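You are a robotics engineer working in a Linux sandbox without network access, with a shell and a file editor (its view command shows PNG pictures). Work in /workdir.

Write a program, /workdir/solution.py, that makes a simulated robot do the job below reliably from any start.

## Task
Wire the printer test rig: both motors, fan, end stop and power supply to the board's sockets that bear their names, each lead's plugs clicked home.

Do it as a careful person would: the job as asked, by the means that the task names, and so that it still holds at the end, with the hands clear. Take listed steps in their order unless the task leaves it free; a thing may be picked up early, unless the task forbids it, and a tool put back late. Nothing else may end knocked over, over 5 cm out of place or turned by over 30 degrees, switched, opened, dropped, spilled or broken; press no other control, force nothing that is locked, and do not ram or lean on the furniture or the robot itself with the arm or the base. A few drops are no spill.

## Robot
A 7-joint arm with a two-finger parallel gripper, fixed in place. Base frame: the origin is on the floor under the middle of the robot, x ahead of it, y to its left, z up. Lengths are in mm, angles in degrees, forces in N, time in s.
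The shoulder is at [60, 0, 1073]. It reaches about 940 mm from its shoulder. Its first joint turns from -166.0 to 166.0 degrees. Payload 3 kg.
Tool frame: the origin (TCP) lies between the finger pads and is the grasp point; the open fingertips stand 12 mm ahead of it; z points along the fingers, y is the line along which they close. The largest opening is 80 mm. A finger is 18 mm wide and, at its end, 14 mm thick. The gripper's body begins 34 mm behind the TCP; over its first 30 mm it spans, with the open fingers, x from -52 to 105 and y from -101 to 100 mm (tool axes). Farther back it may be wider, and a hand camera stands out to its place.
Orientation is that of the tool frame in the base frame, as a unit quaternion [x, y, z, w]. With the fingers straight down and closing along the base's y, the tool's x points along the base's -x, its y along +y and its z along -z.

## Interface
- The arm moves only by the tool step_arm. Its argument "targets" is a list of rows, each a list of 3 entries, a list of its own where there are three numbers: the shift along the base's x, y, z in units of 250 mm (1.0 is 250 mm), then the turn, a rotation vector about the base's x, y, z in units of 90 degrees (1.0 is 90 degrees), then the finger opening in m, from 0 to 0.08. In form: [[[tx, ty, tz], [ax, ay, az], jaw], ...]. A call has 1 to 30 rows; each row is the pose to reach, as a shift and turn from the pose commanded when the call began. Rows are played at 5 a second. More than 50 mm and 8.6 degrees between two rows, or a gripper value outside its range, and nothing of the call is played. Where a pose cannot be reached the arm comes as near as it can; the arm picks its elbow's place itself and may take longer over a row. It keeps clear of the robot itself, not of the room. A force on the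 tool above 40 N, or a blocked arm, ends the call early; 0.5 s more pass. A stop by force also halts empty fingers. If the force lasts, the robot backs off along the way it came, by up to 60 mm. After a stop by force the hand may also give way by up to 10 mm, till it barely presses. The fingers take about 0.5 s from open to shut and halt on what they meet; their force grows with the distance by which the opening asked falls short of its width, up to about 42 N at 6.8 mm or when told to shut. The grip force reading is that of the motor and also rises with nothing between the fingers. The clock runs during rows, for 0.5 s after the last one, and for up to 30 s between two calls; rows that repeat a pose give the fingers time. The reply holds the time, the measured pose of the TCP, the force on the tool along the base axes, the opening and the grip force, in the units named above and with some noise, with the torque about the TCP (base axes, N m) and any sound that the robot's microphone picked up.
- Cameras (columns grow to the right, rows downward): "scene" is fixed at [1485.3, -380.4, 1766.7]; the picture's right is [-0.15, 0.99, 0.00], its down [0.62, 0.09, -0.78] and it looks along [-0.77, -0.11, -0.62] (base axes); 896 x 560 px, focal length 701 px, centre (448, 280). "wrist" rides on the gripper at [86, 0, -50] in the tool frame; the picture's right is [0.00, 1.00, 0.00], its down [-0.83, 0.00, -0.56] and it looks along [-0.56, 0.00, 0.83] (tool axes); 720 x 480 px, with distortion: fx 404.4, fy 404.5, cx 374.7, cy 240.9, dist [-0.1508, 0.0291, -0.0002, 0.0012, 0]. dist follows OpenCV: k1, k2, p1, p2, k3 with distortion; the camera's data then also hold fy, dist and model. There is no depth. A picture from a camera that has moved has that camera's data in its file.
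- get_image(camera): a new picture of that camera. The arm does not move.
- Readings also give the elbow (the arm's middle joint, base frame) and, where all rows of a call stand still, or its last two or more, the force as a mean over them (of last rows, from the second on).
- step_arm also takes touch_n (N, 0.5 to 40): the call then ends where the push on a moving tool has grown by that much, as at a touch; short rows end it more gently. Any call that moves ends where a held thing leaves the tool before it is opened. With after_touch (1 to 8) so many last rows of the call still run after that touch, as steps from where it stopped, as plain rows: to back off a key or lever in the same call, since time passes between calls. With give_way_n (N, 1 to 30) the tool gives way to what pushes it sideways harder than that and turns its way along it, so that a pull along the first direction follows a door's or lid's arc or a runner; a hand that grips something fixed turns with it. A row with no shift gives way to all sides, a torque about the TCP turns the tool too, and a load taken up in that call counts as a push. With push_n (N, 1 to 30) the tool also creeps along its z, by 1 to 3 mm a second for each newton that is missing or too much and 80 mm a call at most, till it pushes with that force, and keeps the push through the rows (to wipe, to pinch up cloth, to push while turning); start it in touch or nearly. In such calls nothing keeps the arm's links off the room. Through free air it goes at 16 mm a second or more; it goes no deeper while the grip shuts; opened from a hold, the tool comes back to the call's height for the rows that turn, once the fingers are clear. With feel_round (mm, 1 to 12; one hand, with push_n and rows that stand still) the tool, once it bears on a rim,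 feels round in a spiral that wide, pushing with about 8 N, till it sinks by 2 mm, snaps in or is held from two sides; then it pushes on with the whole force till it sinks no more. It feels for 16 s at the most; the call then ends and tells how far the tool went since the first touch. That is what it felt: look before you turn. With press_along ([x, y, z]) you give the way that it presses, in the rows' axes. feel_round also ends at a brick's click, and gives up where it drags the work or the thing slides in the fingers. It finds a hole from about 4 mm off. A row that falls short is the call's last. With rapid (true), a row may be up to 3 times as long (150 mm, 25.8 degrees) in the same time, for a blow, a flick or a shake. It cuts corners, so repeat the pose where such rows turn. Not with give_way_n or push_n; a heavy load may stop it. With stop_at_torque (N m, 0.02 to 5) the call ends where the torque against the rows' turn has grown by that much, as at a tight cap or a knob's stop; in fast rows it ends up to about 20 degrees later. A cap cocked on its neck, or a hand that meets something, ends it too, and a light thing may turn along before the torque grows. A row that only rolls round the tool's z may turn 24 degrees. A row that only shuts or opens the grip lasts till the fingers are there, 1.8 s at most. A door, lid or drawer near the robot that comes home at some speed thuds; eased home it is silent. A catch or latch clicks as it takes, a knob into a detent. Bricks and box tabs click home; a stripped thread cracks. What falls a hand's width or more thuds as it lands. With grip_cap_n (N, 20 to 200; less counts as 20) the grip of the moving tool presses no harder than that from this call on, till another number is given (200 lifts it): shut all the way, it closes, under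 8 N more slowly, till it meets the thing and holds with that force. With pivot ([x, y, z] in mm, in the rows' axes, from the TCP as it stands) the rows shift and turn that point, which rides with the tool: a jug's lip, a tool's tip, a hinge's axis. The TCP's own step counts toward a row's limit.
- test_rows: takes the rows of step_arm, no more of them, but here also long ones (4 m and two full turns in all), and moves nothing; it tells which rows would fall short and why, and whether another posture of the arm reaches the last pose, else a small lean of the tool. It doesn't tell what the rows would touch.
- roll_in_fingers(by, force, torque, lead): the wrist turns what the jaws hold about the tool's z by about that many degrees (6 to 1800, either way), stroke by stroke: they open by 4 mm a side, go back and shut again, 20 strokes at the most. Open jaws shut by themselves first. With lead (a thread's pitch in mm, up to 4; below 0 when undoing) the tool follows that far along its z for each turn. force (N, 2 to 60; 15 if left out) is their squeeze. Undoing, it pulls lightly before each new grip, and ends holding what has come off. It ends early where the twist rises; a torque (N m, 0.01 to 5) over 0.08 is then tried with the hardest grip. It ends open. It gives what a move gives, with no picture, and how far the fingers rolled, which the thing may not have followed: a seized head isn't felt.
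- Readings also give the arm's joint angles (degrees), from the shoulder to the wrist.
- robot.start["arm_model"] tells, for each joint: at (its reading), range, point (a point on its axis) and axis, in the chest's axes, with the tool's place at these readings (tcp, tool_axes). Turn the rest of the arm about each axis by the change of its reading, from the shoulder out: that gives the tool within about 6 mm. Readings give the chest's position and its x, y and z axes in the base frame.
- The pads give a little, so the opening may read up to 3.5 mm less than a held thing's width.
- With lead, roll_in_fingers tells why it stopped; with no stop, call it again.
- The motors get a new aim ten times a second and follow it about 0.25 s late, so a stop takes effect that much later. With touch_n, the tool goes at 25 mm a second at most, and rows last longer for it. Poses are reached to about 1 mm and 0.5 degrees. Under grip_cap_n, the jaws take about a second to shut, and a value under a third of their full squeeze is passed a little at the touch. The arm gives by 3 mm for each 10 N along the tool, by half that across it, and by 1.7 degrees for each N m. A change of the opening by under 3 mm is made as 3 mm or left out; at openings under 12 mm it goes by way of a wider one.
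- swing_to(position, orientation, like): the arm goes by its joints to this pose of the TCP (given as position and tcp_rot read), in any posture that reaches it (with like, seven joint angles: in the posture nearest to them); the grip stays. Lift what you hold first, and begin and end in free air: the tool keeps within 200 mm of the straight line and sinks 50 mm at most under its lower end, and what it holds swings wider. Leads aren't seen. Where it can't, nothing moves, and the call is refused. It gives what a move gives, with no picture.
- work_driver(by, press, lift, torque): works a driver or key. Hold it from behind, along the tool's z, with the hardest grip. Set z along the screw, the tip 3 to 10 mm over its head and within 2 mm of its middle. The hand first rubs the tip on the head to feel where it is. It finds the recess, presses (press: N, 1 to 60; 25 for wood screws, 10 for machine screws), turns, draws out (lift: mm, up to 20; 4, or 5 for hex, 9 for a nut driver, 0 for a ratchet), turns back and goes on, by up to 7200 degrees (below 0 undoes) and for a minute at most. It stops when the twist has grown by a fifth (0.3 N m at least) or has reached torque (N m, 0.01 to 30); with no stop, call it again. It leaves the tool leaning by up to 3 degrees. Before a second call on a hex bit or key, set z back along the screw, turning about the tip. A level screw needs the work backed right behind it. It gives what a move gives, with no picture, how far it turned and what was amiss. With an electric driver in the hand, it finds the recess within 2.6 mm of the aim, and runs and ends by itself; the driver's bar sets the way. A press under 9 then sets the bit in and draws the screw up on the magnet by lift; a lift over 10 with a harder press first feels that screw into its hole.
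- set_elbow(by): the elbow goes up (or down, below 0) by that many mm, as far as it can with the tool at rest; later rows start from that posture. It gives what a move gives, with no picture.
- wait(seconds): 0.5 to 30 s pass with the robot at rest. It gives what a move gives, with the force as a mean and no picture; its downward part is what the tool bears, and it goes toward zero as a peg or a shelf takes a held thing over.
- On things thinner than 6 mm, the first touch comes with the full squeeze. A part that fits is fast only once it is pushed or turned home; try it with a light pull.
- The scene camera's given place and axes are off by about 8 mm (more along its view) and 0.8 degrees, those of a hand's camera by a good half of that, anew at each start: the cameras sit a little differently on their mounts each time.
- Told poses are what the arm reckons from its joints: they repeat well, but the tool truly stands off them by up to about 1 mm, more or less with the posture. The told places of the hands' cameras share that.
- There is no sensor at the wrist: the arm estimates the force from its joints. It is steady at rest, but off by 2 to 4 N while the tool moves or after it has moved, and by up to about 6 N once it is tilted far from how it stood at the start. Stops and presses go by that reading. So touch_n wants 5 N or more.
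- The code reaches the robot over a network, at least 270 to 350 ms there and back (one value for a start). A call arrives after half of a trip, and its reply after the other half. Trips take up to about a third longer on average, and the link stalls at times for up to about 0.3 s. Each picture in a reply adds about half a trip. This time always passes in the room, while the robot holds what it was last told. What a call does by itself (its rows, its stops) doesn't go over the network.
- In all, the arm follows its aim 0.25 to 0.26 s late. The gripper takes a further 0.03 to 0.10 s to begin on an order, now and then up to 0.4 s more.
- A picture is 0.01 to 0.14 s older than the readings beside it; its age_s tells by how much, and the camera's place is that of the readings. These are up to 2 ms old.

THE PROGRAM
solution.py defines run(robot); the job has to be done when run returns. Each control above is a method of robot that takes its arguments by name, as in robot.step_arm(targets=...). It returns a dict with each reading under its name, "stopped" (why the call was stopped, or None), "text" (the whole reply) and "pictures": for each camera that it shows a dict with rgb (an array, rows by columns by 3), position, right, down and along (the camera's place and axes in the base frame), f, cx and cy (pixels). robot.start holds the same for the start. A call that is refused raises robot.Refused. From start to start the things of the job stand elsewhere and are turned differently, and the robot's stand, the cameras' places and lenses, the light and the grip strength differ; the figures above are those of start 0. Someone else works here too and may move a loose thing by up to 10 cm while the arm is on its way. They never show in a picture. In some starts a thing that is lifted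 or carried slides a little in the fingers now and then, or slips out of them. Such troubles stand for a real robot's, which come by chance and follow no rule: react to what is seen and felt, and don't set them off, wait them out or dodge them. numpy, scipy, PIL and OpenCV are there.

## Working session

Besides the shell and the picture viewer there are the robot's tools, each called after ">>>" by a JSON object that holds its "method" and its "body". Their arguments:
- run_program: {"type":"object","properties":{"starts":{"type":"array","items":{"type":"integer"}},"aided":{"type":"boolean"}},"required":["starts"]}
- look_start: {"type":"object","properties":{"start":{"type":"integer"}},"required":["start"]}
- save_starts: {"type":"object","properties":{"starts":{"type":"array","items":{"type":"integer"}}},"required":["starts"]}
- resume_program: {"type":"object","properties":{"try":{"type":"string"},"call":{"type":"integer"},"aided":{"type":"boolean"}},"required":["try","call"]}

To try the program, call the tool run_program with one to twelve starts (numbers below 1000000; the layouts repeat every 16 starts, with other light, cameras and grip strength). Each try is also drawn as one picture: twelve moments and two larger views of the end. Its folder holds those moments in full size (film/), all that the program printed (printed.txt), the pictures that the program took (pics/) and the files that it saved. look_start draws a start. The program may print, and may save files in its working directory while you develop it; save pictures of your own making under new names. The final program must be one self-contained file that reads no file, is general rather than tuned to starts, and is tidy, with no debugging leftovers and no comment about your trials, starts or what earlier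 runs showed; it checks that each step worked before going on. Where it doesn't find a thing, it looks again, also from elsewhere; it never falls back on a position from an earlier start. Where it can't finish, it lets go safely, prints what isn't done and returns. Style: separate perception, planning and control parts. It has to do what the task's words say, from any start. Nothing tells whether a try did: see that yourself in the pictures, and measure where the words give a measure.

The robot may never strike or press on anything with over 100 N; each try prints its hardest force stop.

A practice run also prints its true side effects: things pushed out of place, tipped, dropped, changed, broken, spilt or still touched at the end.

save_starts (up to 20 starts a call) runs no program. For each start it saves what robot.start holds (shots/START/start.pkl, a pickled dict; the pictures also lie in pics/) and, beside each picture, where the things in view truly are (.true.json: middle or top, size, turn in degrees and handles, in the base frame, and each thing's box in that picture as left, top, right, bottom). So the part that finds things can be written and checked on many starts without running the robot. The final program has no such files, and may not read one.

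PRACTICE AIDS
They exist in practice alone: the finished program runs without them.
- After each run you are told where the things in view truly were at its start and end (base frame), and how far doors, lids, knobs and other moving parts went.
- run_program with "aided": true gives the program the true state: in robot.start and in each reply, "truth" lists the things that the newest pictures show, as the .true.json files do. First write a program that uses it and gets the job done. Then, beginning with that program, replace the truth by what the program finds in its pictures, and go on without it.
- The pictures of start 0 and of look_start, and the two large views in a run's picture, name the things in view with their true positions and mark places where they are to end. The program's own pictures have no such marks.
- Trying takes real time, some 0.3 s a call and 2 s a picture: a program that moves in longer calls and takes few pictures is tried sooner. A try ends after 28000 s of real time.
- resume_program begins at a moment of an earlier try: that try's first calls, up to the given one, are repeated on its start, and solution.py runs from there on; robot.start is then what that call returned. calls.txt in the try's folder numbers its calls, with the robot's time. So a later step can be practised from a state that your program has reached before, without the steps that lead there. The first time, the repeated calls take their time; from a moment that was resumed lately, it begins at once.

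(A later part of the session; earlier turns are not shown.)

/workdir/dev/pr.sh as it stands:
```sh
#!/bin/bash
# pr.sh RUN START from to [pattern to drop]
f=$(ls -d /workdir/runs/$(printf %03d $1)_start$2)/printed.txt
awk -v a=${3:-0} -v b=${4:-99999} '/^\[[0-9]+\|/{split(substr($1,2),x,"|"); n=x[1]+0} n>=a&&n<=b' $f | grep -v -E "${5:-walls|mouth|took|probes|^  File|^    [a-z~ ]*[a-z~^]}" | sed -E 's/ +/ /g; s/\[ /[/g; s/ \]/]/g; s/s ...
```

```bash
cd /workdir; dev/pr.sh 30 3 0 9999 | head -260
```

```text
[0|0] find_rig green 
 rig [663. -103.7 879.8] -0.05 mount [0.6 -0.1 2.1] [0.11, -0.36, -0.06] [0.9900000095367432, 1.0, 1.0099999904632568]
[10|15] pick green board Y MOTOR
 #7 plug [96. 350. 5.2] dir 179 dip 2 roll 0 sc 0.92 err [0.9 1.2 -0.3] 2
 #7 plug [94.9 301.8 5.5] dir 179 dip 1 roll 3 sc 0.92 err [0.7 1. -0.] 1
 grasp [-1.1 -0. 0.] [99. 349.9 13.] open 28 w 16.0 cost 1.5 others 27
 grasp [-1. -0. 0.] [97.9 301.8 13.] open 29 w 16.0 cost 7.4 others 145
 #9 held [3.2 7.3] 90 sc 0.79 w 15 exp [3.1 7.6] 88 true [3.8 7.3] [91, 89]
[23|37] stand_up green board Y MOTOR
 wall ([56.0, 164.0, 41.0], 42, np.float64(7.0), 19)
 swing 2/4/8 2/8/13 3/10/18 5/10/16 8/10/17 12/8/13 16/5/9 19/4/7
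 #10 held [-4.1 9.3] 23 sc 0.70@23 0.44@104 w 15 exp [-3. 8.9] 15 true [-3.9 9.4] [22, 20]
 #11 hanging [array([44.6, -20. , -197.8])] [-0.2 -0.1 0.1]
[38|71] insert green board Y MOTOR
 #12 held [-3.5 8.6] 17 sc 0.62 w 16 exp [-4.1 9.3] 23 true [-5.1 10.] [23, 21]
 push 6.0/8 5.9/10 5.7/14 4.4/13 4.1/11 3.1/14 -0.1/10 True grip 27.4
[54|100] pick green Y MOTOR
 #15 plug [59.2 58. 17.1] dir 74 dip -2 roll 88 sc 0.93 err [0.7 0.6 -0.4] 27
 grasp None
Y motor lead: no plug can be gripped where it lies
[62|122] unplug green board Y MOTOR
 [66] [-3.4 32.8 67.4] F [-0.7 -2.9 0.7] w 15.2 27.0 pop
 #16 held [0.5 7.3] 22 sc 0.80 w 15 exp [-1. 7.8] 17 true [-1.1 8.] [17, 17]
 #17 hanging [array([30.6, -12.9, -196.5])] [0. 0.1 0.1]
[70|143] insert green Y MOTOR
 #18 held [-0.2 7.6] 19 sc 0.82 w 15 exp [0.5 7.3] 22 true [-1.3 7.9] [27, 17]
 push 5.7/6 5.3/9 4.0/10 3.8/12 2.7/13 0.2/9 True grip 27.2
[85|169] pick green board Y MOTOR
 #21 plug [61.5 -176.3 10.8] dir -138 dip 23 roll 26 sc 0.93 err [0.1 1.6 -0.9] 10
 grasp [52.1 -0. 8.] [64.4 -175.1 19.6] open 33 w 16.0 cost 4.0 others 184
 #23 held [5. 7.4] 49 sc 0.41@49 0.38@49 0.42@48 0.33@106 w 16 exp [2.6 8.8] 64 true [6.5 7.9] [66, 114]
[98|191] stand_up green board Y MOTOR
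 wall ([0.0, 10.0, 25.0], 31, np.float64(6.3), 9)
 swing 1/6/9 3/7/10 7/5/11 9/3/7
 #24 held [0. 10.8] 29 sc 0.68@29 0.72@29 w 15 exp [1.8 8.2] 15 true [0.7 9.5] [24, 18]
[106|210] stand_up green board Y MOTOR
 wall ([0.0, 42.0, 25.0], 27, np.float64(5.2), 4)
 swing 3/3/7 4/4/7
 #25 held [-1. 10.4] 19 sc 0.75@19 0.73@19 w 15 exp [-1.8 11.1] 15 true [-0.3 10.2] [25, 17]
[112|219] insert green board Y MOTOR
 #26 held [-1.1 10.7] 19 sc 0.66 w 15 exp [-1. 10.4] 19 true [-0.9 10.7] [22, 16]
 push 5.6/5 5.0/10 3.9/9 3.0/14 1.3/11 -0.2/12 True grip 25.3
[127|251] pick red board FAN
 #29 plug [-16.9 278.8 6.2] dir -175 dip -1 roll 1 sc 0.94 err [-0.1 1.1 0.7] 1
 #29 plug [-12.4 231.3 5.9] dir -174 dip 0 roll 7 sc 0.94 err [0.3 1.5 0.5] 1
 grasp [5.3 -0. 0.] [-13.9 279.1 13.] open 28 w 16.0 cost 1.8 others 68
 grasp [-4.3 -0. 0.] [-9.4 231.6 13.] open 32 w 16.0 cost 2.5 others 23
 #31 held [3.5 6.6] 91 sc 0.75 w 15 exp [3.3 6.9] 90 true [2.5 6.1] [90, 90]
[140|273] stand_up red board FAN
 wall ([56.0, 164.0, 41.0], 42, np.float64(7.0), 19)
 swing 2/4/6 3/6/11 3/9/17 5/10/17 7/11/19 13/6/12 17/4/8 19/3/6
 #32 held [-4.6 9.4] 27 sc 0.74@27 0.59@118 w 16 exp [-2.5 8.2] 15 true [-3.7 8.5] [24, 18]
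 #33 hanging [array([40., 30., -194.])] [-0.2 -0. 0.2]
[155|308] insert red board FAN
 #34 held [-4.7 9.6] 26 sc 0.78 w 16 exp [-4.6 9.4] 27 true [-5.2 9.7] [30, 24]
 push 5.3/6 4.9/10 3.8/10 3.2/13 2.5/15 -0.2/9 True grip 25.1
[170|334] pick red FAN
 #37 plug [84.7 130.7 46.6] dir 100 dip -2 roll 7 sc 0.92 err [-0.2 1.4 -0.9] 4
 grasp [-80.3 -0. 0.] [85.2 127.8 54.] open 30 w 16.0 cost 10.3 others 2397
 #39 held [3.3 6.2] 89 sc 0.77 w 15 exp [2.8 7.1] 89 true [1.3 6.5] [88, 92]
[183|356] stand_up red FAN
 wall ([63.0, -94.0, 24.0], 42, np.float64(7.0), 17)
 swing 3/3/6 3/5/8 3/8/12 4/10/16 6/11/19 10/9/15 13/9/15 17/5/10
 #40 held [-4.3 9.7] 31 sc 0.79@31 0.45@118 w 16 exp [-1.6 7.6] 23 true [-3.8 8.4] [30, 30]
[196|380] insert red FAN
 #41 held [-4.3 9.9] 33 sc 0.77 w 16 exp [-4.3 9.7] 31 true [-5.5 9.9] [32, 30]
 push 5.7/7 5.2/9 5.1/11 3.5/12 3.1/11 -0.1/10 True grip 24.1
[211|413] pick yellow board POWER
 #44 none; truth [array([12.6, -214.3, 5.5]), array([10.7, -262.3, 5.5])]
 #47 plug [13.9 -213. 4.7] dir 173 dip 1 roll 6 sc 0.92 err [1.2 1.4 -0.8] 1
 #47 plug [10.9 -260.7 5.1] dir 174 dip 0 roll 0 sc 0.92 err [0.3 1.6 -0.3] 0
 grasp [-7.2 -0. 0.] [16.9 -213.3 13.] open 30 w 16.0 cost 1.8 others 42
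 grasp [-5.8 -0. 0.] [13.9 -261. 13.] open 28 w 16.0 cost 1.5 others 71
 #49 held [4.1 6.1] 91 sc 0.90 w 15 exp [3.5 7.9] 89 true [3.5 6.1] [91, 89]
[230|447] stand_up yellow board POWER
 wall ([-1.0, -118.0, 24.0], 42, np.float64(7.0), 20)
 swing 2/3/8 3/6/11 3/9/15 5/10/16 7/10/19 12/7/10 15/6/11 18/5/9 20/3/4
 #50 held [-2.9 8.1] 20 sc 0.69@20 0.45@117 w 16 exp [-1.8 7.9] 15 true [-3.2 8.4] [22, 20]
 #51 hanging [array([20.6, -30.5, -194.7])] [-0.3 -0.1 0.1]
[246|484] insert yellow board POWER
 #52 held [-2.7 8.1] 21 sc 0.73 w 16 exp [-2.9 8.1] 20 true [-4.5 9.3] [22, 18]
 push 5.7/9 4.8/11 4.4/13 3.9/12 1.2/11 True grip 24.0
[260|508] pick yellow POWER SUPPLY
 #55 plug [37.1 189.1 24.3] dir 82 dip 35 roll 61 sc 0.90 err [-0.1 0.1 -0.5] 93
 grasp [-77.6 -0. 16.] [35. 186.3 32.1] open 25 w 11.0 cost 7.5 others 1
 #57 held [1.9 7.8] 47 sc 0.84 w 10 exp [2.3 7.6] 51 true [0.7 8.2] [-26, 14]
[273|528] stand_up yellow POWER SUPPLY
 wall ([56.0, 164.0, 41.0], 35, np.float64(6.1), 8)
 swing 2/4/7 3/6/10 5/7/13 8/6/8
 #58 held [-1.1 8.7] 26 sc 0.68@26 0.66@26 w 10 exp [-0.9 8.1] 19 true [-1.5 8.2] [25, 25]
[282|549] insert yellow POWER SUPPLY
 #59 held [-1.1 8.6] 25 sc 0.69 w 10 exp [-1.1 8.7] 26 true [-1.2 9.1] [26, 26]
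 push 6.2/4 4.4/9 3.9/11 0.3/7 True grip 25.3
[300|590] pick blue board X MOTOR
 #62 plug [-44.7 -475.7 6.2] dir -178 dip -1 roll 20 sc 0.91 err [0.4 1.6 0.7] 2
 #62 plug [-45.7 -428. 5.2] dir -178 dip -1 roll 8 sc 0.91 err [0.4 1.3 -0.3] 1
 grasp [2. -0. -8.] [-41.8 -474.1 17.] open 32 w 16.0 cost 6.7 others 19
 grasp [1.9 -0. 0.] [-42.7 -427.9 13.] open 31 w 16.0 cost 2.1 others 68
 #64 held [3.9 6.7] 91 sc 0.79 w 15 exp [3.7 7.4] 91 true [4.2 5.9] [91, 89]
[313|610] stand_up blue board X MOTOR
 wall ([-1.0, -118.0, 24.0], 42, np.float64(7.0), 19)
 #65 hanging [array([30.9, 19.5, -238.4])] [89.6 -6.1 -10.2]
 swing 1/4/7 2/7/12 2/9/16 5/9/17 9/8/17 11/9/15 14/9/18 19/2/3
 #66 held [-3.8 9.7] 15 sc 0.86@15 0.50@84 w 16 exp [-1.9 8.5] 19 true [-3.8 8.6] [40, 16]
 #67 hanging [array([39.3, -2.6, -186.2])] [0.2 3.4 -1.8]
[331|654] insert blue board X MOTOR
 #68 held [-4. 9.6] 17 sc 0.63 w 16 exp [-3.8 9.7] 15 true [-4.8 10.3] [16, 14]
 push 6.0/7 5.8/13 5.8/13 4.4/11 3.6/15 2.3/9 -0.3/12 True grip 25.9
[350|690] pick blue X MOTOR
 posture [-75. 10. 64. 92. -9. 84. -10.] -> [-18. 5. 2. 92. -0. 83. -17.]
 #71 plug [48.7 -199.3 7.1] dir -104 dip 8 roll 21 sc 0.93 err [0.5 1.5 -0.5] 2
 grasp [75.9 -0. 0.] [49.5 -196.4 13.8] open 35 w 16.0 cost 4.4 others 25
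 #73 held [5.6 6.6] 80 sc 0.86 w 15 exp [3.9 6.6] 79 true [6.7 6.2] [80, 100]
[365|716] stand_up blue X MOTOR
 wall ([-1.0, -118.0, 24.0], 42, np.float64(7.0), 15)
 swing 2/4/6 2/7/12 3/9/15 6/9/15 8/10/16 12/7/11 15/3/6
 #74 held [-1.6 9.7] 22 sc 0.75@22 0.39@71 w 16 exp [0.7 8.7] 23 true [-1.7 9.6] [36, 22]
[376|735] insert blue X MOTOR
 #75 held [-1.5 9.6] 23 sc 0.74 w 16 exp [-1.6 9.7] 22 true [-1.8 9.7] [22, 22]
 push 6.0/6 5.5/10 5.4/12 3.8/12 3.5/13 0.4/9 True grip 24.7
[391|769] pick white board END STOP
 #78 plug [64.7 -281.1 7.4] dir -167 dip 2 roll 7 sc 0.90 err [-1. 1. 2.] 3
 #78 plug [75. -328.5 7.] dir -165 dip 3 roll 1 sc 0.90 err [-0.7 1.6 1.5] 3
 grasp [13.2 -0. 0.] [67.6 -280.4 13.9] open 30 w 16.0 cost 1.8 others 64
 grasp [14.6 8. 0.] [77. -328. 14.1] open 28 w 16.0 cost 3.5 others 28
 #80 held [3.8 6.] 91 sc 0.80 w 15 exp [3.4 5.2] 88 true [2.9 6.4] [90, 90]
[404|789] stand_up white board END STOP
 wall ([-1.0, -118.0, 24.0], 42, np.float64(7.0), 20)
 swing 4/2/4 4/6/11 4/9/16 5/11/19 7/12/20 10/11/17 14/9/15 15/11/17 15/14/24 15/18/30
 #81 held [-1.2 8.4] 50 sc 0.76@50 0.74@51 w 16 exp [-0.2 7.5] 34 true [-1.4 8.3] [49, -1]
[418|811] stand_up white board END STOP
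 wall ([-1.0, -118.0, 24.0], 36, np.float64(6.4), 9)
 swing 2/3/6 3/6/8 6/5/9 9/4/6
 #82 held [-4.6 8.9] 25 sc 0.62@25 0.64@25 w 16 exp [-4.4 8.4] 15 true [-5.1 8.4] [23, 19]
 #83 hanging [array([20.4, -24. , -202.7])] [-0.2 -0. 0.3]
[429|838] insert white board END STOP
 #84 held [-4.7 8.9] 26 sc 0.55 w 16 exp [-4.6 8.9] 25 true [-6.1 8.9] [27, 23]
 push 5.7/7 4.4/9 4.1/10 3.4/13 0.2/11 True grip 26.5
[443|862] pick white END STOP
 #87 plug [38.7 -207.9 8.4] dir -109 dip 16 roll 2 sc 0.92 err [-0.6 1.9 -0.2] 2
 grasp [71.2 -0. 0.] [39.6 -205.2 15.5] open 29 w 16.0 cost 1.5 others 66
 #89 held [4.6 5.6] 75 sc 0.80 w 15 exp [3.7 6.4] 74 true [4.7 6.3] [74, 106]
[456|879] stand_up white END STOP
 wall ([-1.0, -118.0, 24.0], 42, np.float64(7.0), 14)
 swing 2/4/3 2/7/11 4/8/13 6/8/12 8/9/15 11/9/14 14/4/8
 #90 held [-1.1 6.8] 19 sc 0.67@19 0.64@26 w 16 exp [0.2 7.] 19 true [-2.4 7.2] [34, 16]
[467|898] insert white END STOP
 #91 held [-2.7 8.2] 8 sc 0.77 w 16 exp [-1.1 6.8] 19 true [-3.4 7.5] [22, 16]
 push 5.6/7 5.1/11 4.2/12 3.6/13 3.3/12 2.8/14 -0.2/10 True grip 25.7
 [483] [-11.9 -128. 153.4] F [-1.5 -3.1 0.3] w 20.5 0.1 pop, pop
[483|932] check white 
 state END STOP empty
 [491] [-11.5 -128.7 60.1] F [-0.1 -3. 1.7] w 23.9 0.3 STOP5 the force on the tool cha
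 state board END STOP empty
 [497] [-8. -31.8 57.] F [-0.2 -1.7 2.] w 23.2 0.0 STOP7 the force on the tool cha
[501|960] check white 
 state END STOP empty
end stop lead: it has come out of END STOP
 state board END STOP empty
 [516] [-7.4 -32.9 57.2] F [-0.9 -2.4 -0.4] w 23.2 0.0 STOP7 the force on the tool cha
[520|990] pick white END STOP
 #100 none; truth [array([21.4, 8.5, 24.5]), array([-23.6, -34.6, 20.5])]
 #103 none; truth [array([21.4, 8.5, 24.5]), array([-23.6, -34.6, 20.5])]
 #106 none; truth [array([21.4, 8.5, 24.5]), array([-23.6, -34.6, 20.5])]
 #109 none; truth [array([21.4, 8.5, 24.5]), array([-23.6, -34.6, 20.5])]
end stop lead: no loose plug was found
[548|1028] unplug white board END STOP
 [550] [-8.5 -32.6 56.9] F [-2.8 -3.5 1.] w 23.9 0.1 STOP6 the force on the tool cha
end stop lead: something is in the way of the fingers
[554|1039] unplug white board END STOP
 [556] [-7.2 -33.4 57.2] F [-3.1 -3.6 1.7] w 22.0 0.1 STOP7 the force on the tool cha
end stop lead: something is in the way of the fingers
[560|1050] unplug white board END STOP
 [562] [-7.2 -32.2 57.5] F [0.2 -2.4 2.1] w 22.8 0.0 STOP6 the force on the tool cha
end stop lead: something is in the way of the fingers
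[566|1060] unplug white board END STOP
 [568] [-7.6 -33.2 57.3] F [0.2 -2.9 0.1] w 23.9 0.0 STOP6 the force on the tool cha
end stop lead: something is in the way of the fingers
[572|1071] unplug white board END STOP
 [574] [-7.6 -33.8 57.] F [0.8 -2.2 2.2] w 22.0 0.0 STOP7 the force on the tool cha
end stop lead: something is in the way of the fingers
Traceback (most recent call last):
<run_path>.Setback: something is in the way of the fingers

During handling of the above exception, another exception occurred:

Traceback (most recent call last):
<run_path>.Enough
cpu 108 
..................................................................................................................................
```

```bash
cd /workdir; sed -n '455,500p' runs/030_start3/calls.log | cut -c1-220 | sed -E 's/ +/ /g' | head -50; cat dev/sh.py; python3 dev/sh.py 30.3 3 0.75 87 88 89 90 91 92 93 94 95
```

```text
565 None 1058.9 3 [-15. -32. 81.3] [-0.3 17. 0.2] F [-0.1 -2.7 -0.8] 30.8 0.0 [-61. 17. 47. 126. -17. 26. -2.] | 
566 None 1060.3 3 [-15. -33. 171.2] [-0.3 17. 0.3] F [-0.2 -1.9 -1.3] 30.8 0.2 [-68. 6. 55. 123. -1. 38. -13.] | 
567 unplug white board END STOP 1063.4 11 [-14.6 -32.7 76.6] [ 0.1 17.2 0.1] F [ 0. -1.7 -0.6] 23.9 0.2 [-64. 19. 50. 126. -22. 26. 0.] | 
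568 unplug white board END STOP 1065.5 8 8 [ -7.6 -33.2 57.3] [ 0.1 17.2 0.1] F [ 0.2 -2.9 0.1] 23.9 0.0 [-60. 22. 46. 125. -25. 25. 3.] | stopped in row 6: the force on the tool changed by as much as was asked; 
569 None 1066.6 1 [ -8.4 -33.8 57.1] [ 0.1 17.2 0.1] F [-0.2 -2.8 0.5] 23.9 0.1 [-61. 22. 46. 125. -25. 25. 3.] | 
570 None 1067.8 2 [ -8.4 -34.2 57.3] [ 0.1 17.2 0.1] F [-0.2 -3.2 0.8] 31.5 0.0 [-61. 22. 46. 125. -25. 25. 3.] | 
571 None 1069.2 3 [-15.9 -33.3 80.7] [ 0.1 17.2 0.1] F [ 0.9 -0.9 0.4] 31.9 0.0 [-65. 18. 51. 126. -20. 26. -1.] | 
572 None 1070.6 3 [-15.8 -33.5 170.5] [ 0. 17.2 0.2] F [ 1.1 -2.6 -0.9] 31.9 0.0 [-74. 7. 60. 123. -3. 37. -12.] | 
573 unplug white board END STOP 1073.7 11 [-14.7 -32.9 76.4] [-0.2 17.1 -0.1] F [-0.6 -2.9 0.1] 22.0 0.1 [-67. 20. 53. 126. -25. 27. 3.] | 
574 unplug white board END STOP 1076.0 8 8 [ -7.6 -33.8 57. ] [-0.2 17.1 0. ] F [ 0.8 -2.2 2.2] 22.0 0.0 [-63. 23. 49. 125. -28. 26. 5.] | stopped in row 7: the force on the tool changed by as much as was asked; 
# sh.py run cols scale idx...   (h = all held overlays, p = all plug overlays)
from lib import *
L=load(sys.argv[1]); cols=int(sys.argv[2]); sc=float(sys.argv[3]); ims=[]
for a in sys.argv[4:]:
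    if a=='h':
        for i,e in enumerate(L):
            if 'held' in e: c,ex,p,d,s=e['held']; ims.append(overlay(vw(e),LEAD[c],Pose(*e['tool'])@Pose(*p),25,int(300*sc),f'{i} {s:.2f} {stand_angle(Pose(*p)):.0f}'))
    elif a=='p':
        for i,e in enumerate(L):
            for c,p,s in e.get('plugs',[]): ims.append(overlay(vw(L[i-1]),LEAD[c],Pose(*p),40,int(300*sc),f'{i} {s:.2f}'))
    else:
        e=L[int(a)]; v=vw(e); im=bgr(v)
        if e['cam']=='scene':
            c=v.project(np.array([30,0,30.])).astype(int); im=cv2.resize(cv2.getRectSubPix(im,(360,240),(float(c[0]),float(c[1]))),(720,480),interpolation=cv2.INTER_CUBIC)
        im=cv2.resize(im,None,fx=sc,fy=sc,interpolation=cv2.INTER_AREA if sc<1 else cv2.INTER_CUBIC); cv2.putText(im,f"{a} {e['step']}",(3,14),0,.5,(0,255,255)); ims.append(im)
sheet(ims,cols,'/workdir/v/a.png')
```

View /workdir/v/a.png

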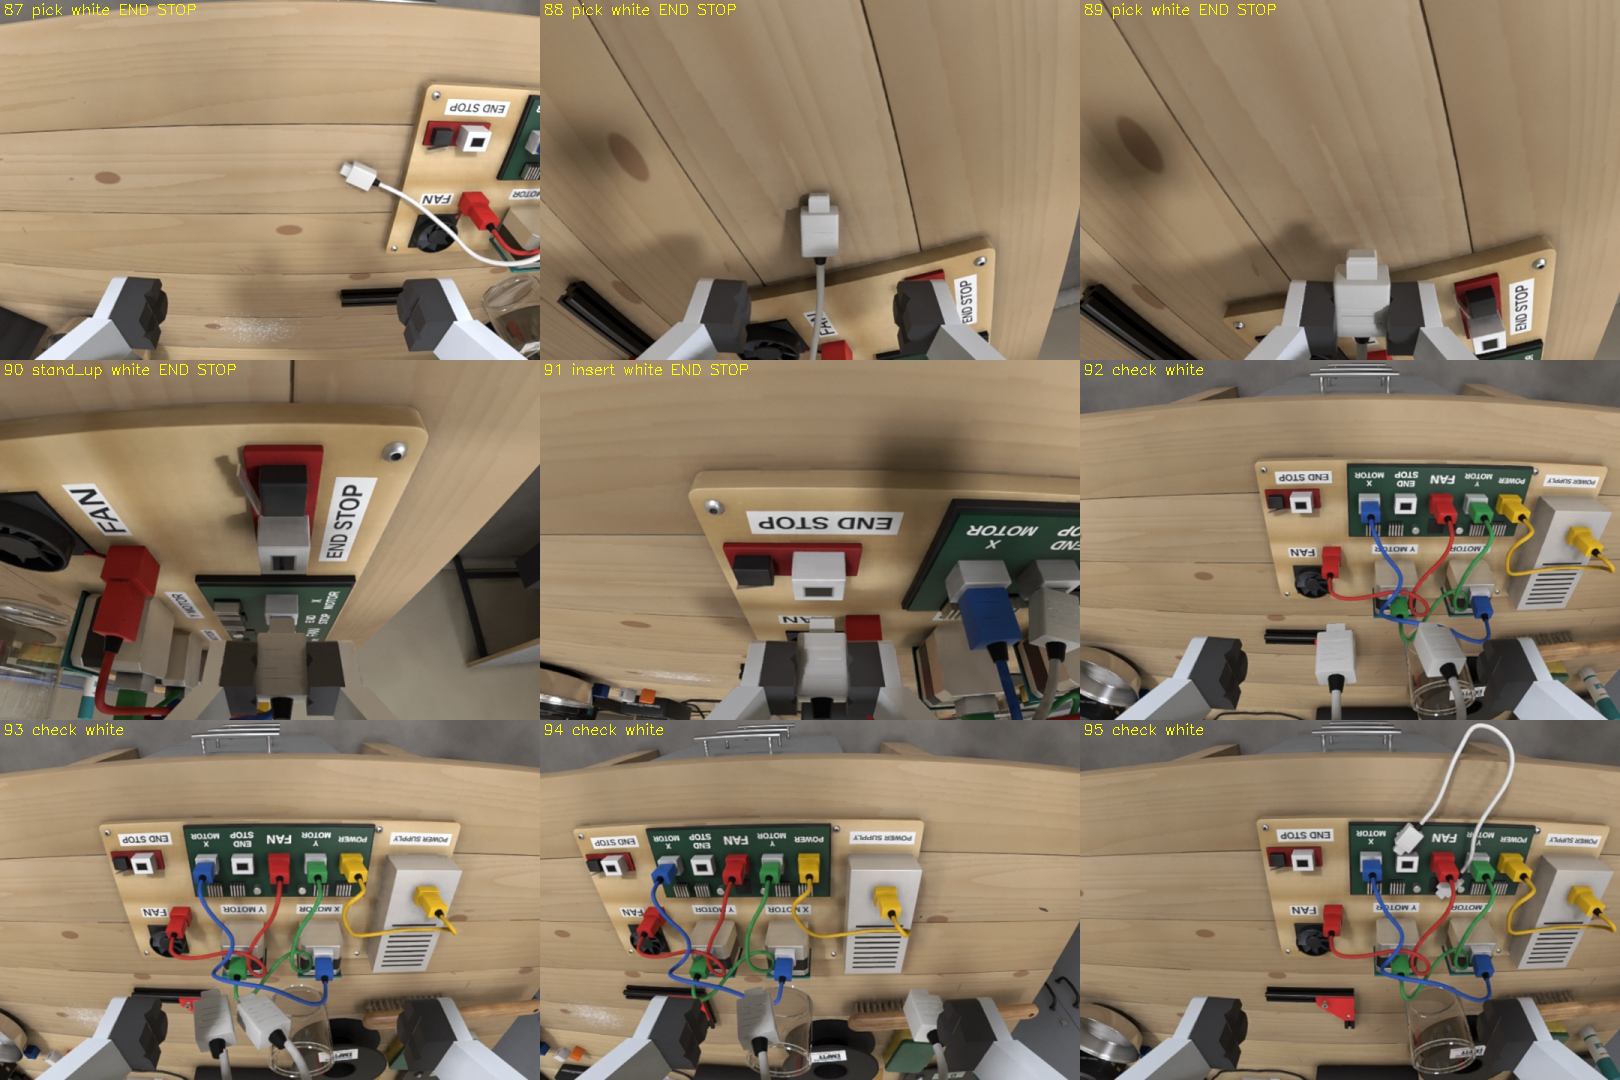

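```bash
cd /workdir; ls runs/030_start3/film runs/030_start3 | head -40; grep -n -E "^(44[0-9]|4[5-8][0-9]) " runs/030_start3/calls.log | cut -d: -f2- | sed -E 's/ +/ /g; s/\[ /[/g' | cut -c1-170
```

```text
runs/030_start3:
calls.log
calls.txt
film
film.png
log.pkl
pics
printed.txt
solution.py

runs/030_start3/film:
00_0s.png
01_44s.png
02_83s.png
03_138s.png
04_200s.png
05_281s.png
06_356s.png
07_490s.png
08_685s.png
09_845s.png
10_988s.png
11_1077s.png
440 insert white board END STOP 857.5 1 [-10.3 -34.4 40.7] [-0.2 30.1 0.5] F [2.6 -5.1 3.7] 15.6 26.9 [-35. 18. 24. 133. 17. 1. -32.] | 
441 insert white board END STOP 858.7 2 [-10.7 -33.9 39.4] [-0.4 29.8 1. ] F [0.2 -3.5 1.8] 20.5 0.1 [-36. 18. 24. 133. 18. 2. -32.] | 
442 insert white board END STOP 860.1 3 [-22.5 -34. 60.8] [-0.4 29.8 1. ] F [-0.2 -2.1 2.6] 20.5 0.0 [-39. 14. 27. 135. 20. 4. -33.] | 
443 insert white board END STOP 861.5 3 [-22.9 -34.1 150.8] [-0.4 29.7 1. ] F [1.1 -1.3 1.8] 20.5 0.0 [-40. 2. 27. 133. 21. 17. -31.] | 
444 pick white END STOP 864.4 10 [-9.5 -124.9 165.2] [-0.3 -0.2 0.3] F [0.2 0.4 0.9] 80.2 0.1 [-43. 18. 24. 100. -8. 64. -16.] | 
446 pick white END STOP 866.1 2 [-9.4 -199. 164.9] [-0.2 -0.2 0.5] F [0.5 -1.6 -1.3] 80.2 0.1 [-45. 24. 21. 92. -9. 67. -22.] | 
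448 pick white END STOP 867.8 2 [-9.2 -273.7 165.2] [-0.2 -0.2 0.5] F [-0.1 -0.7 1. ] 80.2 0.1 [-46. 31. 18. 80. -10. 71. -27.] | 
450 pick white END STOP 872.8 12 [35.6 -216. 58.3] [70.9 -0.1 0.3] F [-0.1 -3.2 1.3] 48.6 0.1 [-49. 41. 30. 84. -22. 61. -86.] | 
452 pick white END STOP 874.9 2 [37.5 -209.7 34.3] [71.1 -0.1 0.3] F [-1.3 -0.7 0. ] 28.9 0.1 [-48. 43. 29. 85. -22. 59. -85.] | 
453 pick white END STOP 876.5 4 8 [39.2 -204.2 15.1] [71.1 -0.1 0.3] F [0.2 -1.2 -0.9] 28.9 0.1 [-48. 44. 28. 85. -23. 57. -84.] | 
454 pick white END STOP 878.2 2 [39.3 -204.2 15. ] [71.1 -0. 0.2] F [0. -1.1 -1. ] 15.2 28.8 [-48. 44. 28. 85. -23. 57. -84.] | 
455 pick white END STOP 879.4 2 [39.3 -204.1 44.2] [71.1 -0.1 0.3] F [-0.8 -0.4 0.8] 15.2 28.4 [-48. 42. 29. 85. -22. 60. -85.] | 
457 stand_up white END STOP 885.5 20 [-1.3 -104.2 56.6] [89.8 42. 0.2] F [-2.8 -0.5 -0.8] 15.2 29.0 [-65. 46. 47. 90. 6. 73. -116.] | 
458 stand_up white END STOP 887.1 4 8 [-0.6 -103.3 36.3] [89.9 41.8 0. ] F [-2.7 1.4 -2.8] 15.2 28.7 [-64. 48. 46. 90. 6. 71. -116.] | 
459 stand_up white END STOP 888.7 4 [-0.5 -109.4 35.5] [89.8 40. 0.4] F [-1.6 3.5 -1.7] 15.2 29.0 [-64. 48. 45. 90. 4. 71. -116.] | 
460 stand_up white END STOP 890.0 2 [-0.4 -108.6 35.1] [89.9 37.6 0.6] F [-2. 11.4 -3.7] 15.2 28.7 [-63. 46. 45. 91. 3. 70. -116.] | 
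461 stand_up white END STOP 891.7 2 [-0.1 -110.7 36.3] [89.8 37.9 0.8] F [-2.6 12.8 -0.1] 15.6 25.8 [-63. 47. 45. 90. 3. 71. -116.] | 
462 stand_up white END STOP 893.0 2 [-0. -113. 37.] [90.2 35.1 0.5] F [-3.3 12.2 -1.6] 15.6 25.8 [-63. 45. 44. 91. 2. 69. -115.] | 
463 stand_up white END STOP 894.2 2 [-0.1 -114.6 38.1] [90.1 32.7 0.5] F [-0.6 14.6 -3.3] 15.6 26.0 [-62. 44. 44. 92. 1. 68. -114.] | 
464 stand_up white END STOP 895.4 2 [0.1 -117.4 39. ] [89.8 29.7 0.7] F [-2.3 14.2 -1.2] 15.6 26.1 [-62. 43. 43. 93. -1. 66. -113.] | 
465 stand_up white END STOP 896.9 2 [-0.5 -124.8 41.5] [90. 25.2 0.1] F [-0.8 7.9 0.1] 15.6 26.0 [-61. 40. 42. 95. -3. 64. -112.] | 
466 stand_up white END STOP 898.5 3 [-0.6 -119.4 60.7] [89.9 24.7 0.1] F [-0.1 -1. -1.2] 15.6 25.9 [-61. 38. 43. 95. -2. 65. -112.] | 
468 insert white END STOP 904.8 19 [-4.3 -128.3 58. ] [0.4 18.6 0.1] F [0.4 0.9 -3.3] 15.6 25.6 [-46. 21. 24. 120. -2. 24. -23.] | 
470 insert white END STOP 908.3 8 [-4.1 -128.9 48.2] [0. 7.9 0.3] F [-2.4 -2. 7.2] 15.6 26.5 [-41. 24. 20. 112. -8. 38. -17.] | 
471 insert white END STOP 910.5 7 [-3.3 -128.7 47.3] [0. 7.9 0.3] F [-3.3 -0.7 7.7] 15.6 26.0 [-41. 24. 20. 112. -8. 38. -17.] | 
472 insert white END STOP 913.0 8 [-6.5 -128. 48.2] [0. 8. 0.3] F [-1.9 0.7 7.2] 15.6 25.9 [-41. 24. 20. 112. -7. 38. -17.] | 
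473 insert white END STOP 915.4 8 [-3. -128.8 47.3] [0. 7.9 0.3] F [-2.2 0.1 6.8] 15.6 26.0 [-40. 24. 20. 112. -8. 38. -17.] | 
474 insert white END STOP 917.0 4 [-3. -129.2 46.8] [0. 8. 0.3] F [-4. 0.1 10.8] 15.6 26.0 [-40. 24. 20. 112. -8. 38. -17.] | 
475 insert white END STOP 918.5 3 [-2.9 -129.2 45.9] [0. 7.9 0.3] F [-6.1 -1.2 12.2] 15.6 25.0 [-40. 24. 20. 112. -8. 38. -17.] | 
476 insert white END STOP 920.1 4 [-1.5 -129.3 45.5] [0.1 4.4 0.3] F [-5.6 -0.5 13.1] 15.6 25.6 [-39. 26. 19. 108. -9. 44. -16.] | 
477 insert white END STOP 921.9 5 [-3.7 -129.2 44.7] [-0.2 12. 0.1] F [-3.3 -1.1 12. ] 15.6 26.2 [-44. 24. 22. 115. -8. 32. -18.] | 
478 insert white END STOP 923.9 6 [1. -129.6 44.8] [-0.1 0.1 0.2] F [-6.1 -0.6 13.9] 15.6 25.9 [-39. 28. 20. 104. -12. 50. -14.] | 
479 insert white END STOP 926.2 7 [-4.2 -128.9 40.7] [-0.3 16.6 0.2] F [-0.4 -4. 9.9] 15.6 25.7 [-45. 23. 23. 118. -5. 25. -20.] | heard: snap
480 insert white END STOP 927.2 1 [-4.1 -128.9 40.8] [-0.3 16.2 0.3] F [-0.7 -4.5 2.6] 15.6 25.8 [-45. 23. 23. 118. -5. 26. -20.] | 
481 insert white END STOP 928.6 2 [-4.6 -128.2 39. ] [-0. 16. 0.5] F [-0.9 -1.3 0.8] 20.5 0.1 [-45. 24. 24. 118. -5. 26. -20.] | 
482 insert white END STOP 930.1 3 [-11.6 -126.3 57.6] [0.1 15.6 0.5] F [-1.5 -1.6 -11.4] 20.5 0.0 [-46. 20. 24. 119. -4. 28. -21.] | 
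483 insert white END STOP 931.5 3 [-11.9 -128. 153.4] [-0. 16.1 0.5] F [-1.5 -3.1 0.3] 20.5 0.1 [-48. 12. 26. 116. 2. 39. -24.] | heard: pop, pop
484 check white 934.0 7 [-41.9 -74.2 219.6] [-0.2 -0. 0.3] F [-0.5 -0.8 -1.4] 80.2 0.0 [-42. 7. 25. 107. -3. 67. -16.] | 
486 check white 935.7 2 [-41.7 0.8 219.2] [-0.2 -0. 0.2] F [0.5 -3. -0.3] 80.2 0.2 [-38. 3. 28. 111. -1. 66. -9.] | 
488 check white 937.5 2 [-41.7 75.7 218.8] [-0.2 -0.1 0.2] F [-0.7 -0. -1.5] 80.2 0.1 [-33. 2. 31. 113. -1. 66. -2.] | 
```

```bash
cd /workdir; for s in 7 14 5; do echo == $s; dev/pr.sh 30 $s 0 9999 'walls|mouth|took|probes|^  File|grasp \[|wall |push .*True|swing' | grep -v -E "^ #[0-9]+ held.* sc 0.[6-9]" | cut -c1-110; done
```

```text
== 7
[0|0] find_rig green 
 rig [613.2 -54.4 879.8] -0.0 mount [6.4 -0.7 4.8] [-0.34, -0.22, 0.22] [0.9599999785423279, 0.990000009536743
[10|15] pick green board Y MOTOR
 #7 plug [90.5 323.1 4.9] dir 153 dip 1 roll 2 sc 0.93 err [1.3 0.9 -0.6] 1
 #7 plug [111.4 366.5 4.8] dir 154 dip 0 roll 4 sc 0.92 err [1.1 1.3 -0.7] 0
[23|36] stand_up green board Y MOTOR
[37|61] stand_up green board Y MOTOR
 #12 hanging [array([49.8, 1.5, -202.9])] [0.3 0.2 -0.]
[48|88] insert green board Y MOTOR
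[63|115] pick green Y MOTOR
 #16 plug [84.9 104.2 48.9] dir 95 dip 15 roll 12 sc 0.92 err [0.1 0.2 -0.8] 4
 #16 plug [97.7 55.4 48.] dir 98 dip 13 roll 55 sc 0.57 err [12.9 -48.6 -1.7] 7
 grasp None
[76|140] stand_up green Y MOTOR
[87|163] insert green Y MOTOR
[102|196] pick red board FAN
 #23 plug [-32.4 257.9 5.7] dir 175 dip -2 roll 1 sc 0.94 err [0.3 0.5 0.2] 2
 #23 plug [-28.5 305.5 5.8] dir 174 dip -2 roll 4 sc 0.94 err [1.3 0.2 0.2] 2
[115|217] stand_up red board FAN
[128|240] stand_up red board FAN
 #28 hanging [array([43.3, 26.2, -200.6])] [-0.2 0.2 -0.2]
[137|264] insert red board FAN
[152|291] pick red FAN
 #32 plug [87.4 129.7 47.3] dir 98 dip 0 roll 9 sc 0.92 err [0.6 0.7 -0.2] 5
[165|312] stand_up red FAN
[179|339] stand_up red FAN
[187|352] insert red FAN
[202|384] pick yellow board POWER
 #40 none; truth [array([60.3, -237.5, 5.5]), array([70.3, -284.5, 5.5])]
 #43 plug [60.4 -236.6 5.4] dir -168 dip -1 roll 0 sc 0.91 err [0.1 0.9 -0.1] 1
 #43 plug [69.9 -283.6 5.6] dir -168 dip -1 roll 1 sc 0.91 err [-0.4 0.9 0.1] 1
[221|414] stand_up yellow board POWER
[235|438] stand_up yellow board POWER
 #48 hanging [array([16.3, -32.5, -196.7])] [-0.1 0. -0.1]
[245|465] insert yellow board POWER
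[260|492] pick yellow POWER SUPPLY
 #52 plug [28.1 189.9 25.1] dir 100 dip 31 roll 18 sc 0.92 err [0.3 -0.9 -0.7] 114
[273|513] stand_up yellow POWER SUPPLY
[283|535] insert yellow POWER SUPPLY
 #56 held [0.3 10.4] 21 sc 0.53@21 0.53@21 0.63@24 0.48@72 w 15 exp [-0.8 11.5] 20 true [-1. 10.6] [19, 21]
[297|570] pick blue board X MOTOR
 #59 plug [6.5 -492.2 5.4] dir -167 dip -1 roll 17 sc 0.91 err [0.3 0.3 -0.2] 1
 #59 plug [0.2 -453.7 5.4] dir -163 dip -1 roll 18 sc 0.91 err [1. 0.8 -0.1] 1
[310|592] stand_up blue board X MOTOR
 #62 hanging [array([3. , 69.2, -233.])] [89.8 0.1 0.1]
 #64 hanging [array([35.2, -18.5, -180.5])] [0. 0.1 -0.3]
[328|635] insert blue board X MOTOR
[343|662] pick blue X MOTOR
 #68 plug [48.5 -191.8 8.4] dir -104 dip 5 roll 29 sc 0.95 err [-0.4 1.3 -0.2] 4
 #70 held [6.9 7.] 84 sc 0.36@84 0.31@-18 0.34@84 0.37@84 w 16 exp [3.4 9.3] 84 true [5.9 7.9] [83, 97]
[356|681] stand_up blue X MOTOR
[367|702] insert blue X MOTOR
[381|735] pick white board END STOP
 #75 plug [-16.4 -349.5 7.4] dir 165 dip 1 roll 10 sc 0.91 err [-0.7 0.2 1.9] 1
 #75 plug [-30.4 -395.1 8.9] dir 166 dip 2 roll 43 sc 0.86 err [-0.7 0.6 3.3] 2
[394|758] stand_up white board END STOP
 #78 hanging [array([13.9, 46.7, -239.2])] [90.1 -0. 0.]
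 #80 hanging [array([37.3, -7.8, -202.7])] [0.1 -0.2 0.]
[412|802] insert white board END STOP
[427|829] pick white END STOP
 posture [-80. -18. 62. 106. 16. 83. -22.] -> [-9. -8. -0. 107. 0. 80. -9.]
 #84 plug [44.8 -187. 8.5] dir -108 dip 10 roll 2 sc 0.93 err [-0.1 0.1 0.9] 4
[442|855] stand_up white END STOP
[453|874] insert white END STOP
[468|906] check white 
All ten plugs have clicked home.
cpu 99 
..............................................................................................................
== 14
[0|0] find_rig green 
 rig [712.8 95.7 879.3] -0.11 mount [-0.2 -0.7 -7.] [0.49, -0.25, 0.48] [0.9399999976158142, 1.0, 1.0599999427
[10|15] pick green board Y MOTOR
 #7 plug [-2.4 353. 4.9] dir 173 dip 1 roll 4 sc 0.94 err [0.6 0.8 -1.1] 1
 #7 plug [-8. 305.2 5.5] dir 173 dip 0 roll 1 sc 0.94 err [-0.2 1. -0.5] 1
[23|36] stand_up green board Y MOTOR
 #11 hanging [array([57.8, 6.4, -200.8])] [0.1 7.7 2.5]
[39|72] insert green board Y MOTOR
[54|98] pick green Y MOTOR
 #15 plug [89.4 121.4 47.5] dir 101 dip 3 roll 8 sc 0.92 err [-0.7 0.4 -0.6] 4
[67|117] stand_up green Y MOTOR
[80|142] insert green Y MOTOR
[95|174] pick red board FAN
 #22 plug [36.8 249.1 4.9] dir -169 dip 1 roll 5 sc 0.93 err [0.6 0.7 -1.] 2
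 #22 plug [29.5 213.7 5.] dir 179 dip 1 roll 4 sc 0.93 err [0.2 0.4 -1.] 2
 #24 held [4.2 6.4] 92 sc 0.57 w 15 exp [2.8 7.9] 89 true [3.6 5.9] [92, 88]
[108|197] stand_up red board FAN
 #26 hanging [array([45.8, -7.4, -195.5])] [-0.2 7.6 2.5]
[124|232] insert red board FAN
[139|259] pick red FAN
 #30 plug [84.3 89.7 49.4] dir 93 dip 16 roll 26 sc 0.91 err [-0.8 -0.2 -0.7] 146
[152|279] stand_up red FAN
[165|304] insert red FAN
[180|336] pick yellow board POWER
 #37 none; truth [array([-31.8, -248.9, 6.]), array([-37.7, -296.9, 6.])]
 #40 plug [-37.4 -296.2 5.1] dir 173 dip -1 roll 2 sc 0.92 err [0.3 0.7 -0.8] 1
 #40 plug [-31.3 -248.5 4.9] dir 173 dip -1 roll 1 sc 0.91 err [0.4 0.3 -1.1] 1
[199|364] stand_up yellow board POWER
 #44 hanging [array([22.2, -30.4, -192.1])] [-1. 18.1 9.]
[216|402] insert yellow board POWER
[231|429] pick yellow POWER SUPPLY
 #48 plug [29. 189.4 24.3] dir 112 dip 32 roll 15 sc 0.93 err [0.3 -0.3 -1.] 113
[244|450] insert yellow POWER SUPPLY
[260|485] pick blue board X MOTOR
 #54 plug [12.9 -472.5 5.5] dir -144 dip -1 roll 15 sc 0.94 err [-0.6 0.9 -0.5] 1
 #54 plug [-15. -433.8 5.4] dir -144 dip -2 roll 16 sc 0.92 err [-0.5 0.7 -0.6] 2
[273|505] stand_up blue board X MOTOR
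 #57 hanging [array([13.3, 38.7, -235.9])] [90.2 -1. -4.1]
 #59 hanging [array([40.5, -6.4, -186.2])] [0.5 -0.1 -0.2]
[292|548] insert blue board X MOTOR
[307|574] pick blue X MOTOR
 #63 plug [52.2 -198.3 7.2] dir -102 dip 12 roll 19 sc 0.93 err [-0.5 0.8 -0.9] 2
[320|591] stand_up blue X MOTOR
[331|610] insert blue X MOTOR
[345|641] pick white board END STOP
 #70 plug [97.5 -347.1 6.3] dir 179 dip 2 roll 2 sc 0.91 err [-0.9 0.5 0.3] 2
 #70 plug [101.3 -300. 6.2] dir 179 dip 2 roll 1 sc 0.89 err [-1. 0.5 0.2] 2
[358|664] stand_up white board END STOP
 #73 hanging [array([33.2, 46.7, -235.9])] [90.2 -0.9 -3.6]
[375|695] stand_up white board END STOP
 #76 hanging [array([39.2, -8.9, -188.])] [0.5 0. 0.1]
[385|722] insert white board END STOP
[399|746] pick white END STOP
 #80 plug [39. -177.7 11.] dir -114 dip 26 roll 13 sc 0.93 err [-0.7 0.5 -1.2] 7
 #82 held [-0. 6.7] 108 sc 0.51@58 0.54@33 0.51@58 0.70@108 w 15 exp [1.6 9.] 63 true [4.4 7.9] [63, 117]
[412|767] stand_up white END STOP
 [414] [-0.4 -105.1 35.3] F [-0.4 1.1 1.5] w 15.3 23.5 STOP4 the force on the tool cha
end stop lead: something is in the way of the plug
[415|779] put_down white 
 [417] [52.5 -200.6 23.4] F [-0.2 -1. 1.3] w 15.3 24.1 STOP6 the force on the tool cha
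[421|792] pick white END STOP
 #85 plug [50. -196.2 11.6] dir -74 dip 28 roll 19 sc 0.91 err [-0.5 1. -0.6] 7
[434|816] stand_up white END STOP
[442|830] insert white END STOP
[458|865] check white 
All ten plugs have clicked home.
cpu 84 
..............................................................................................................
== 5
[0|0] find_rig green 
 rig [514.3 -104.2 881.4] -0.14 mount [-1.3 0.6 -0.8] [0.5, 0.89, 0.6] [0.9900000095367432, 1.0, 1.00999999046
[10|14] pick green board Y MOTOR
 #7 plug [0.3 361.2 4.4] dir 177 dip 1 roll 4 sc 0.94 err [2. 2. 0.5] 1
 #7 plug [-2. 313. 5.] dir 178 dip 1 roll 2 sc 0.94 err [1.6 1.8 1.1] 1
[23|35] stand_up green board Y MOTOR
 #11 hanging [array([40.4, 22.4, -198.1])] [0.4 0.1 0.2]
[39|69] insert green board Y MOTOR
[53|92] pick green Y MOTOR
 #15 plug [83.1 123.1 47.3] dir 101 dip 5 roll 4 sc 0.92 err [1.7 1.1 1.4] 2
[66|111] stand_up green Y MOTOR
[78|134] insert green Y MOTOR
[92|163] pick red board FAN
 #22 plug [-28.7 227.9 5.4] dir 174 dip -1 roll 3 sc 0.94 err [1.7 1.8 1.5] 1
 #22 plug [-23.7 274.5 5.7] dir 170 dip -1 roll 3 sc 0.93 err [1.8 1.4 1.8] 1
[105|183] stand_up red board FAN
 #26 hanging [array([36.1, 31.7, -194.1])] [0.5 0.1 0.1]
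[121|217] insert red board FAN
[134|239] pick red FAN
 #30 plug [85.1 132.7 46.2] dir 102 dip -3 roll 3 sc 0.92 err [0.7 0.7 1.3] 4
[147|260] stand_up red FAN
[160|284] insert red FAN
[174|313] pick yellow board POWER
 posture [-140. 33. 129. 116. -25. 86. -5.] -> [-26. -18. -1. 117. -0. 80. -26.]
 #37 none; truth [array([-45.4, -232.6, 3.9]), array([-19.3, -273.5, 3.9])]
 #40 none; truth [array([-45.4, -232.6, 3.9]), array([-19.3, -273.5, 3.9])]
 #43 plug [-44.7 -228.4 8.8] dir -152 dip -6 roll 27 sc 0.79 err [0.7 4.2 4.9] 8
[201|356] stand_up yellow board POWER
 #47 hanging [array([17.5, -30.2, -199.3])] [-0.1 -0.1 0.3]
[215|388] insert yellow board POWER
[229|412] pick yellow POWER SUPPLY
 #51 plug [22.7 189.8 23.1] dir 114 dip 34 roll 11 sc 0.91 err [1.6 0.1 0.9] 108
 #53 held [1. 9.9] 50 sc 0.54@50 0.55@50 0.55@50 0.52@50 w 15 exp [1.8 8.3] 54 true [0.6 10.9] [128, 52]
[242|431] stand_up yellow POWER SUPPLY
[251|450] insert yellow POWER SUPPLY
[266|482] pick blue board X MOTOR
 #58 none; truth [array([108.1, -420.3, 3.9]), array([129.2, -455.3, 3.9])]
 #61 none; truth [array([108.1, -420.3, 3.9]), array([129.2, -455.3, 3.9])]
 posture [-40. -34. 40. 122. 22. 86. -7.] -> [12. -24. 1. 123. 0. 81. 13.]
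 #64 plug [130.7 -454.8 5.6] dir -157 dip 0 roll 14 sc 0.89 err [1.5 0.5 1.8] 1
 #64 plug [109.5 -419.3 5.6] dir -153 dip 0 roll 15 sc 0.89 err [1.4 1. 1.8] 1
[293|519] stand_up blue board X MOTOR
 #67 hanging [array([1.8, 56.5, -240.9])] [89.7 -0. 0.3]
 #69 hanging [array([41.6, -6.5, -188.7])] [0.2 -0.1 0.]
[312|561] insert blue board X MOTOR
[327|586] pick blue X MOTOR
 #73 plug [55. -201.5 7.7] dir -97 dip 6 roll 22 sc 0.93 err [0.8 0.7 0.8] 2
[340|604] stand_up blue X MOTOR
[351|623] insert blue X MOTOR
[366|656] pick white board END STOP
 #80 plug [67.7 -327.7 5.8] dir 149 dip 1 roll 1 sc 0.93 err [0.9 0.1 1.9] 2
 #80 plug [92.3 -286.3 5.4] dir 148 dip 1 roll 3 sc 0.92 err [1.5 0.5 1.5] 2
[379|675] stand_up white board END STOP
[393|698] stand_up white board END STOP
 #85 hanging [array([16.8, -21.8, -203.6])] [0.4 -0.3 0.]
[403|722] insert white board END STOP
[419|750] pick white END STOP
 #89 plug [35.4 -206. 7.7] dir -109 dip 13 roll 1 sc 0.92 err [1.1 1.2 1.7] 0
[432|769] stand_up white END STOP
[443|788] insert white END STOP
[457|816] check white 
All ten plugs have clicked home.
cpu 82 
..............................................................................................................
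```

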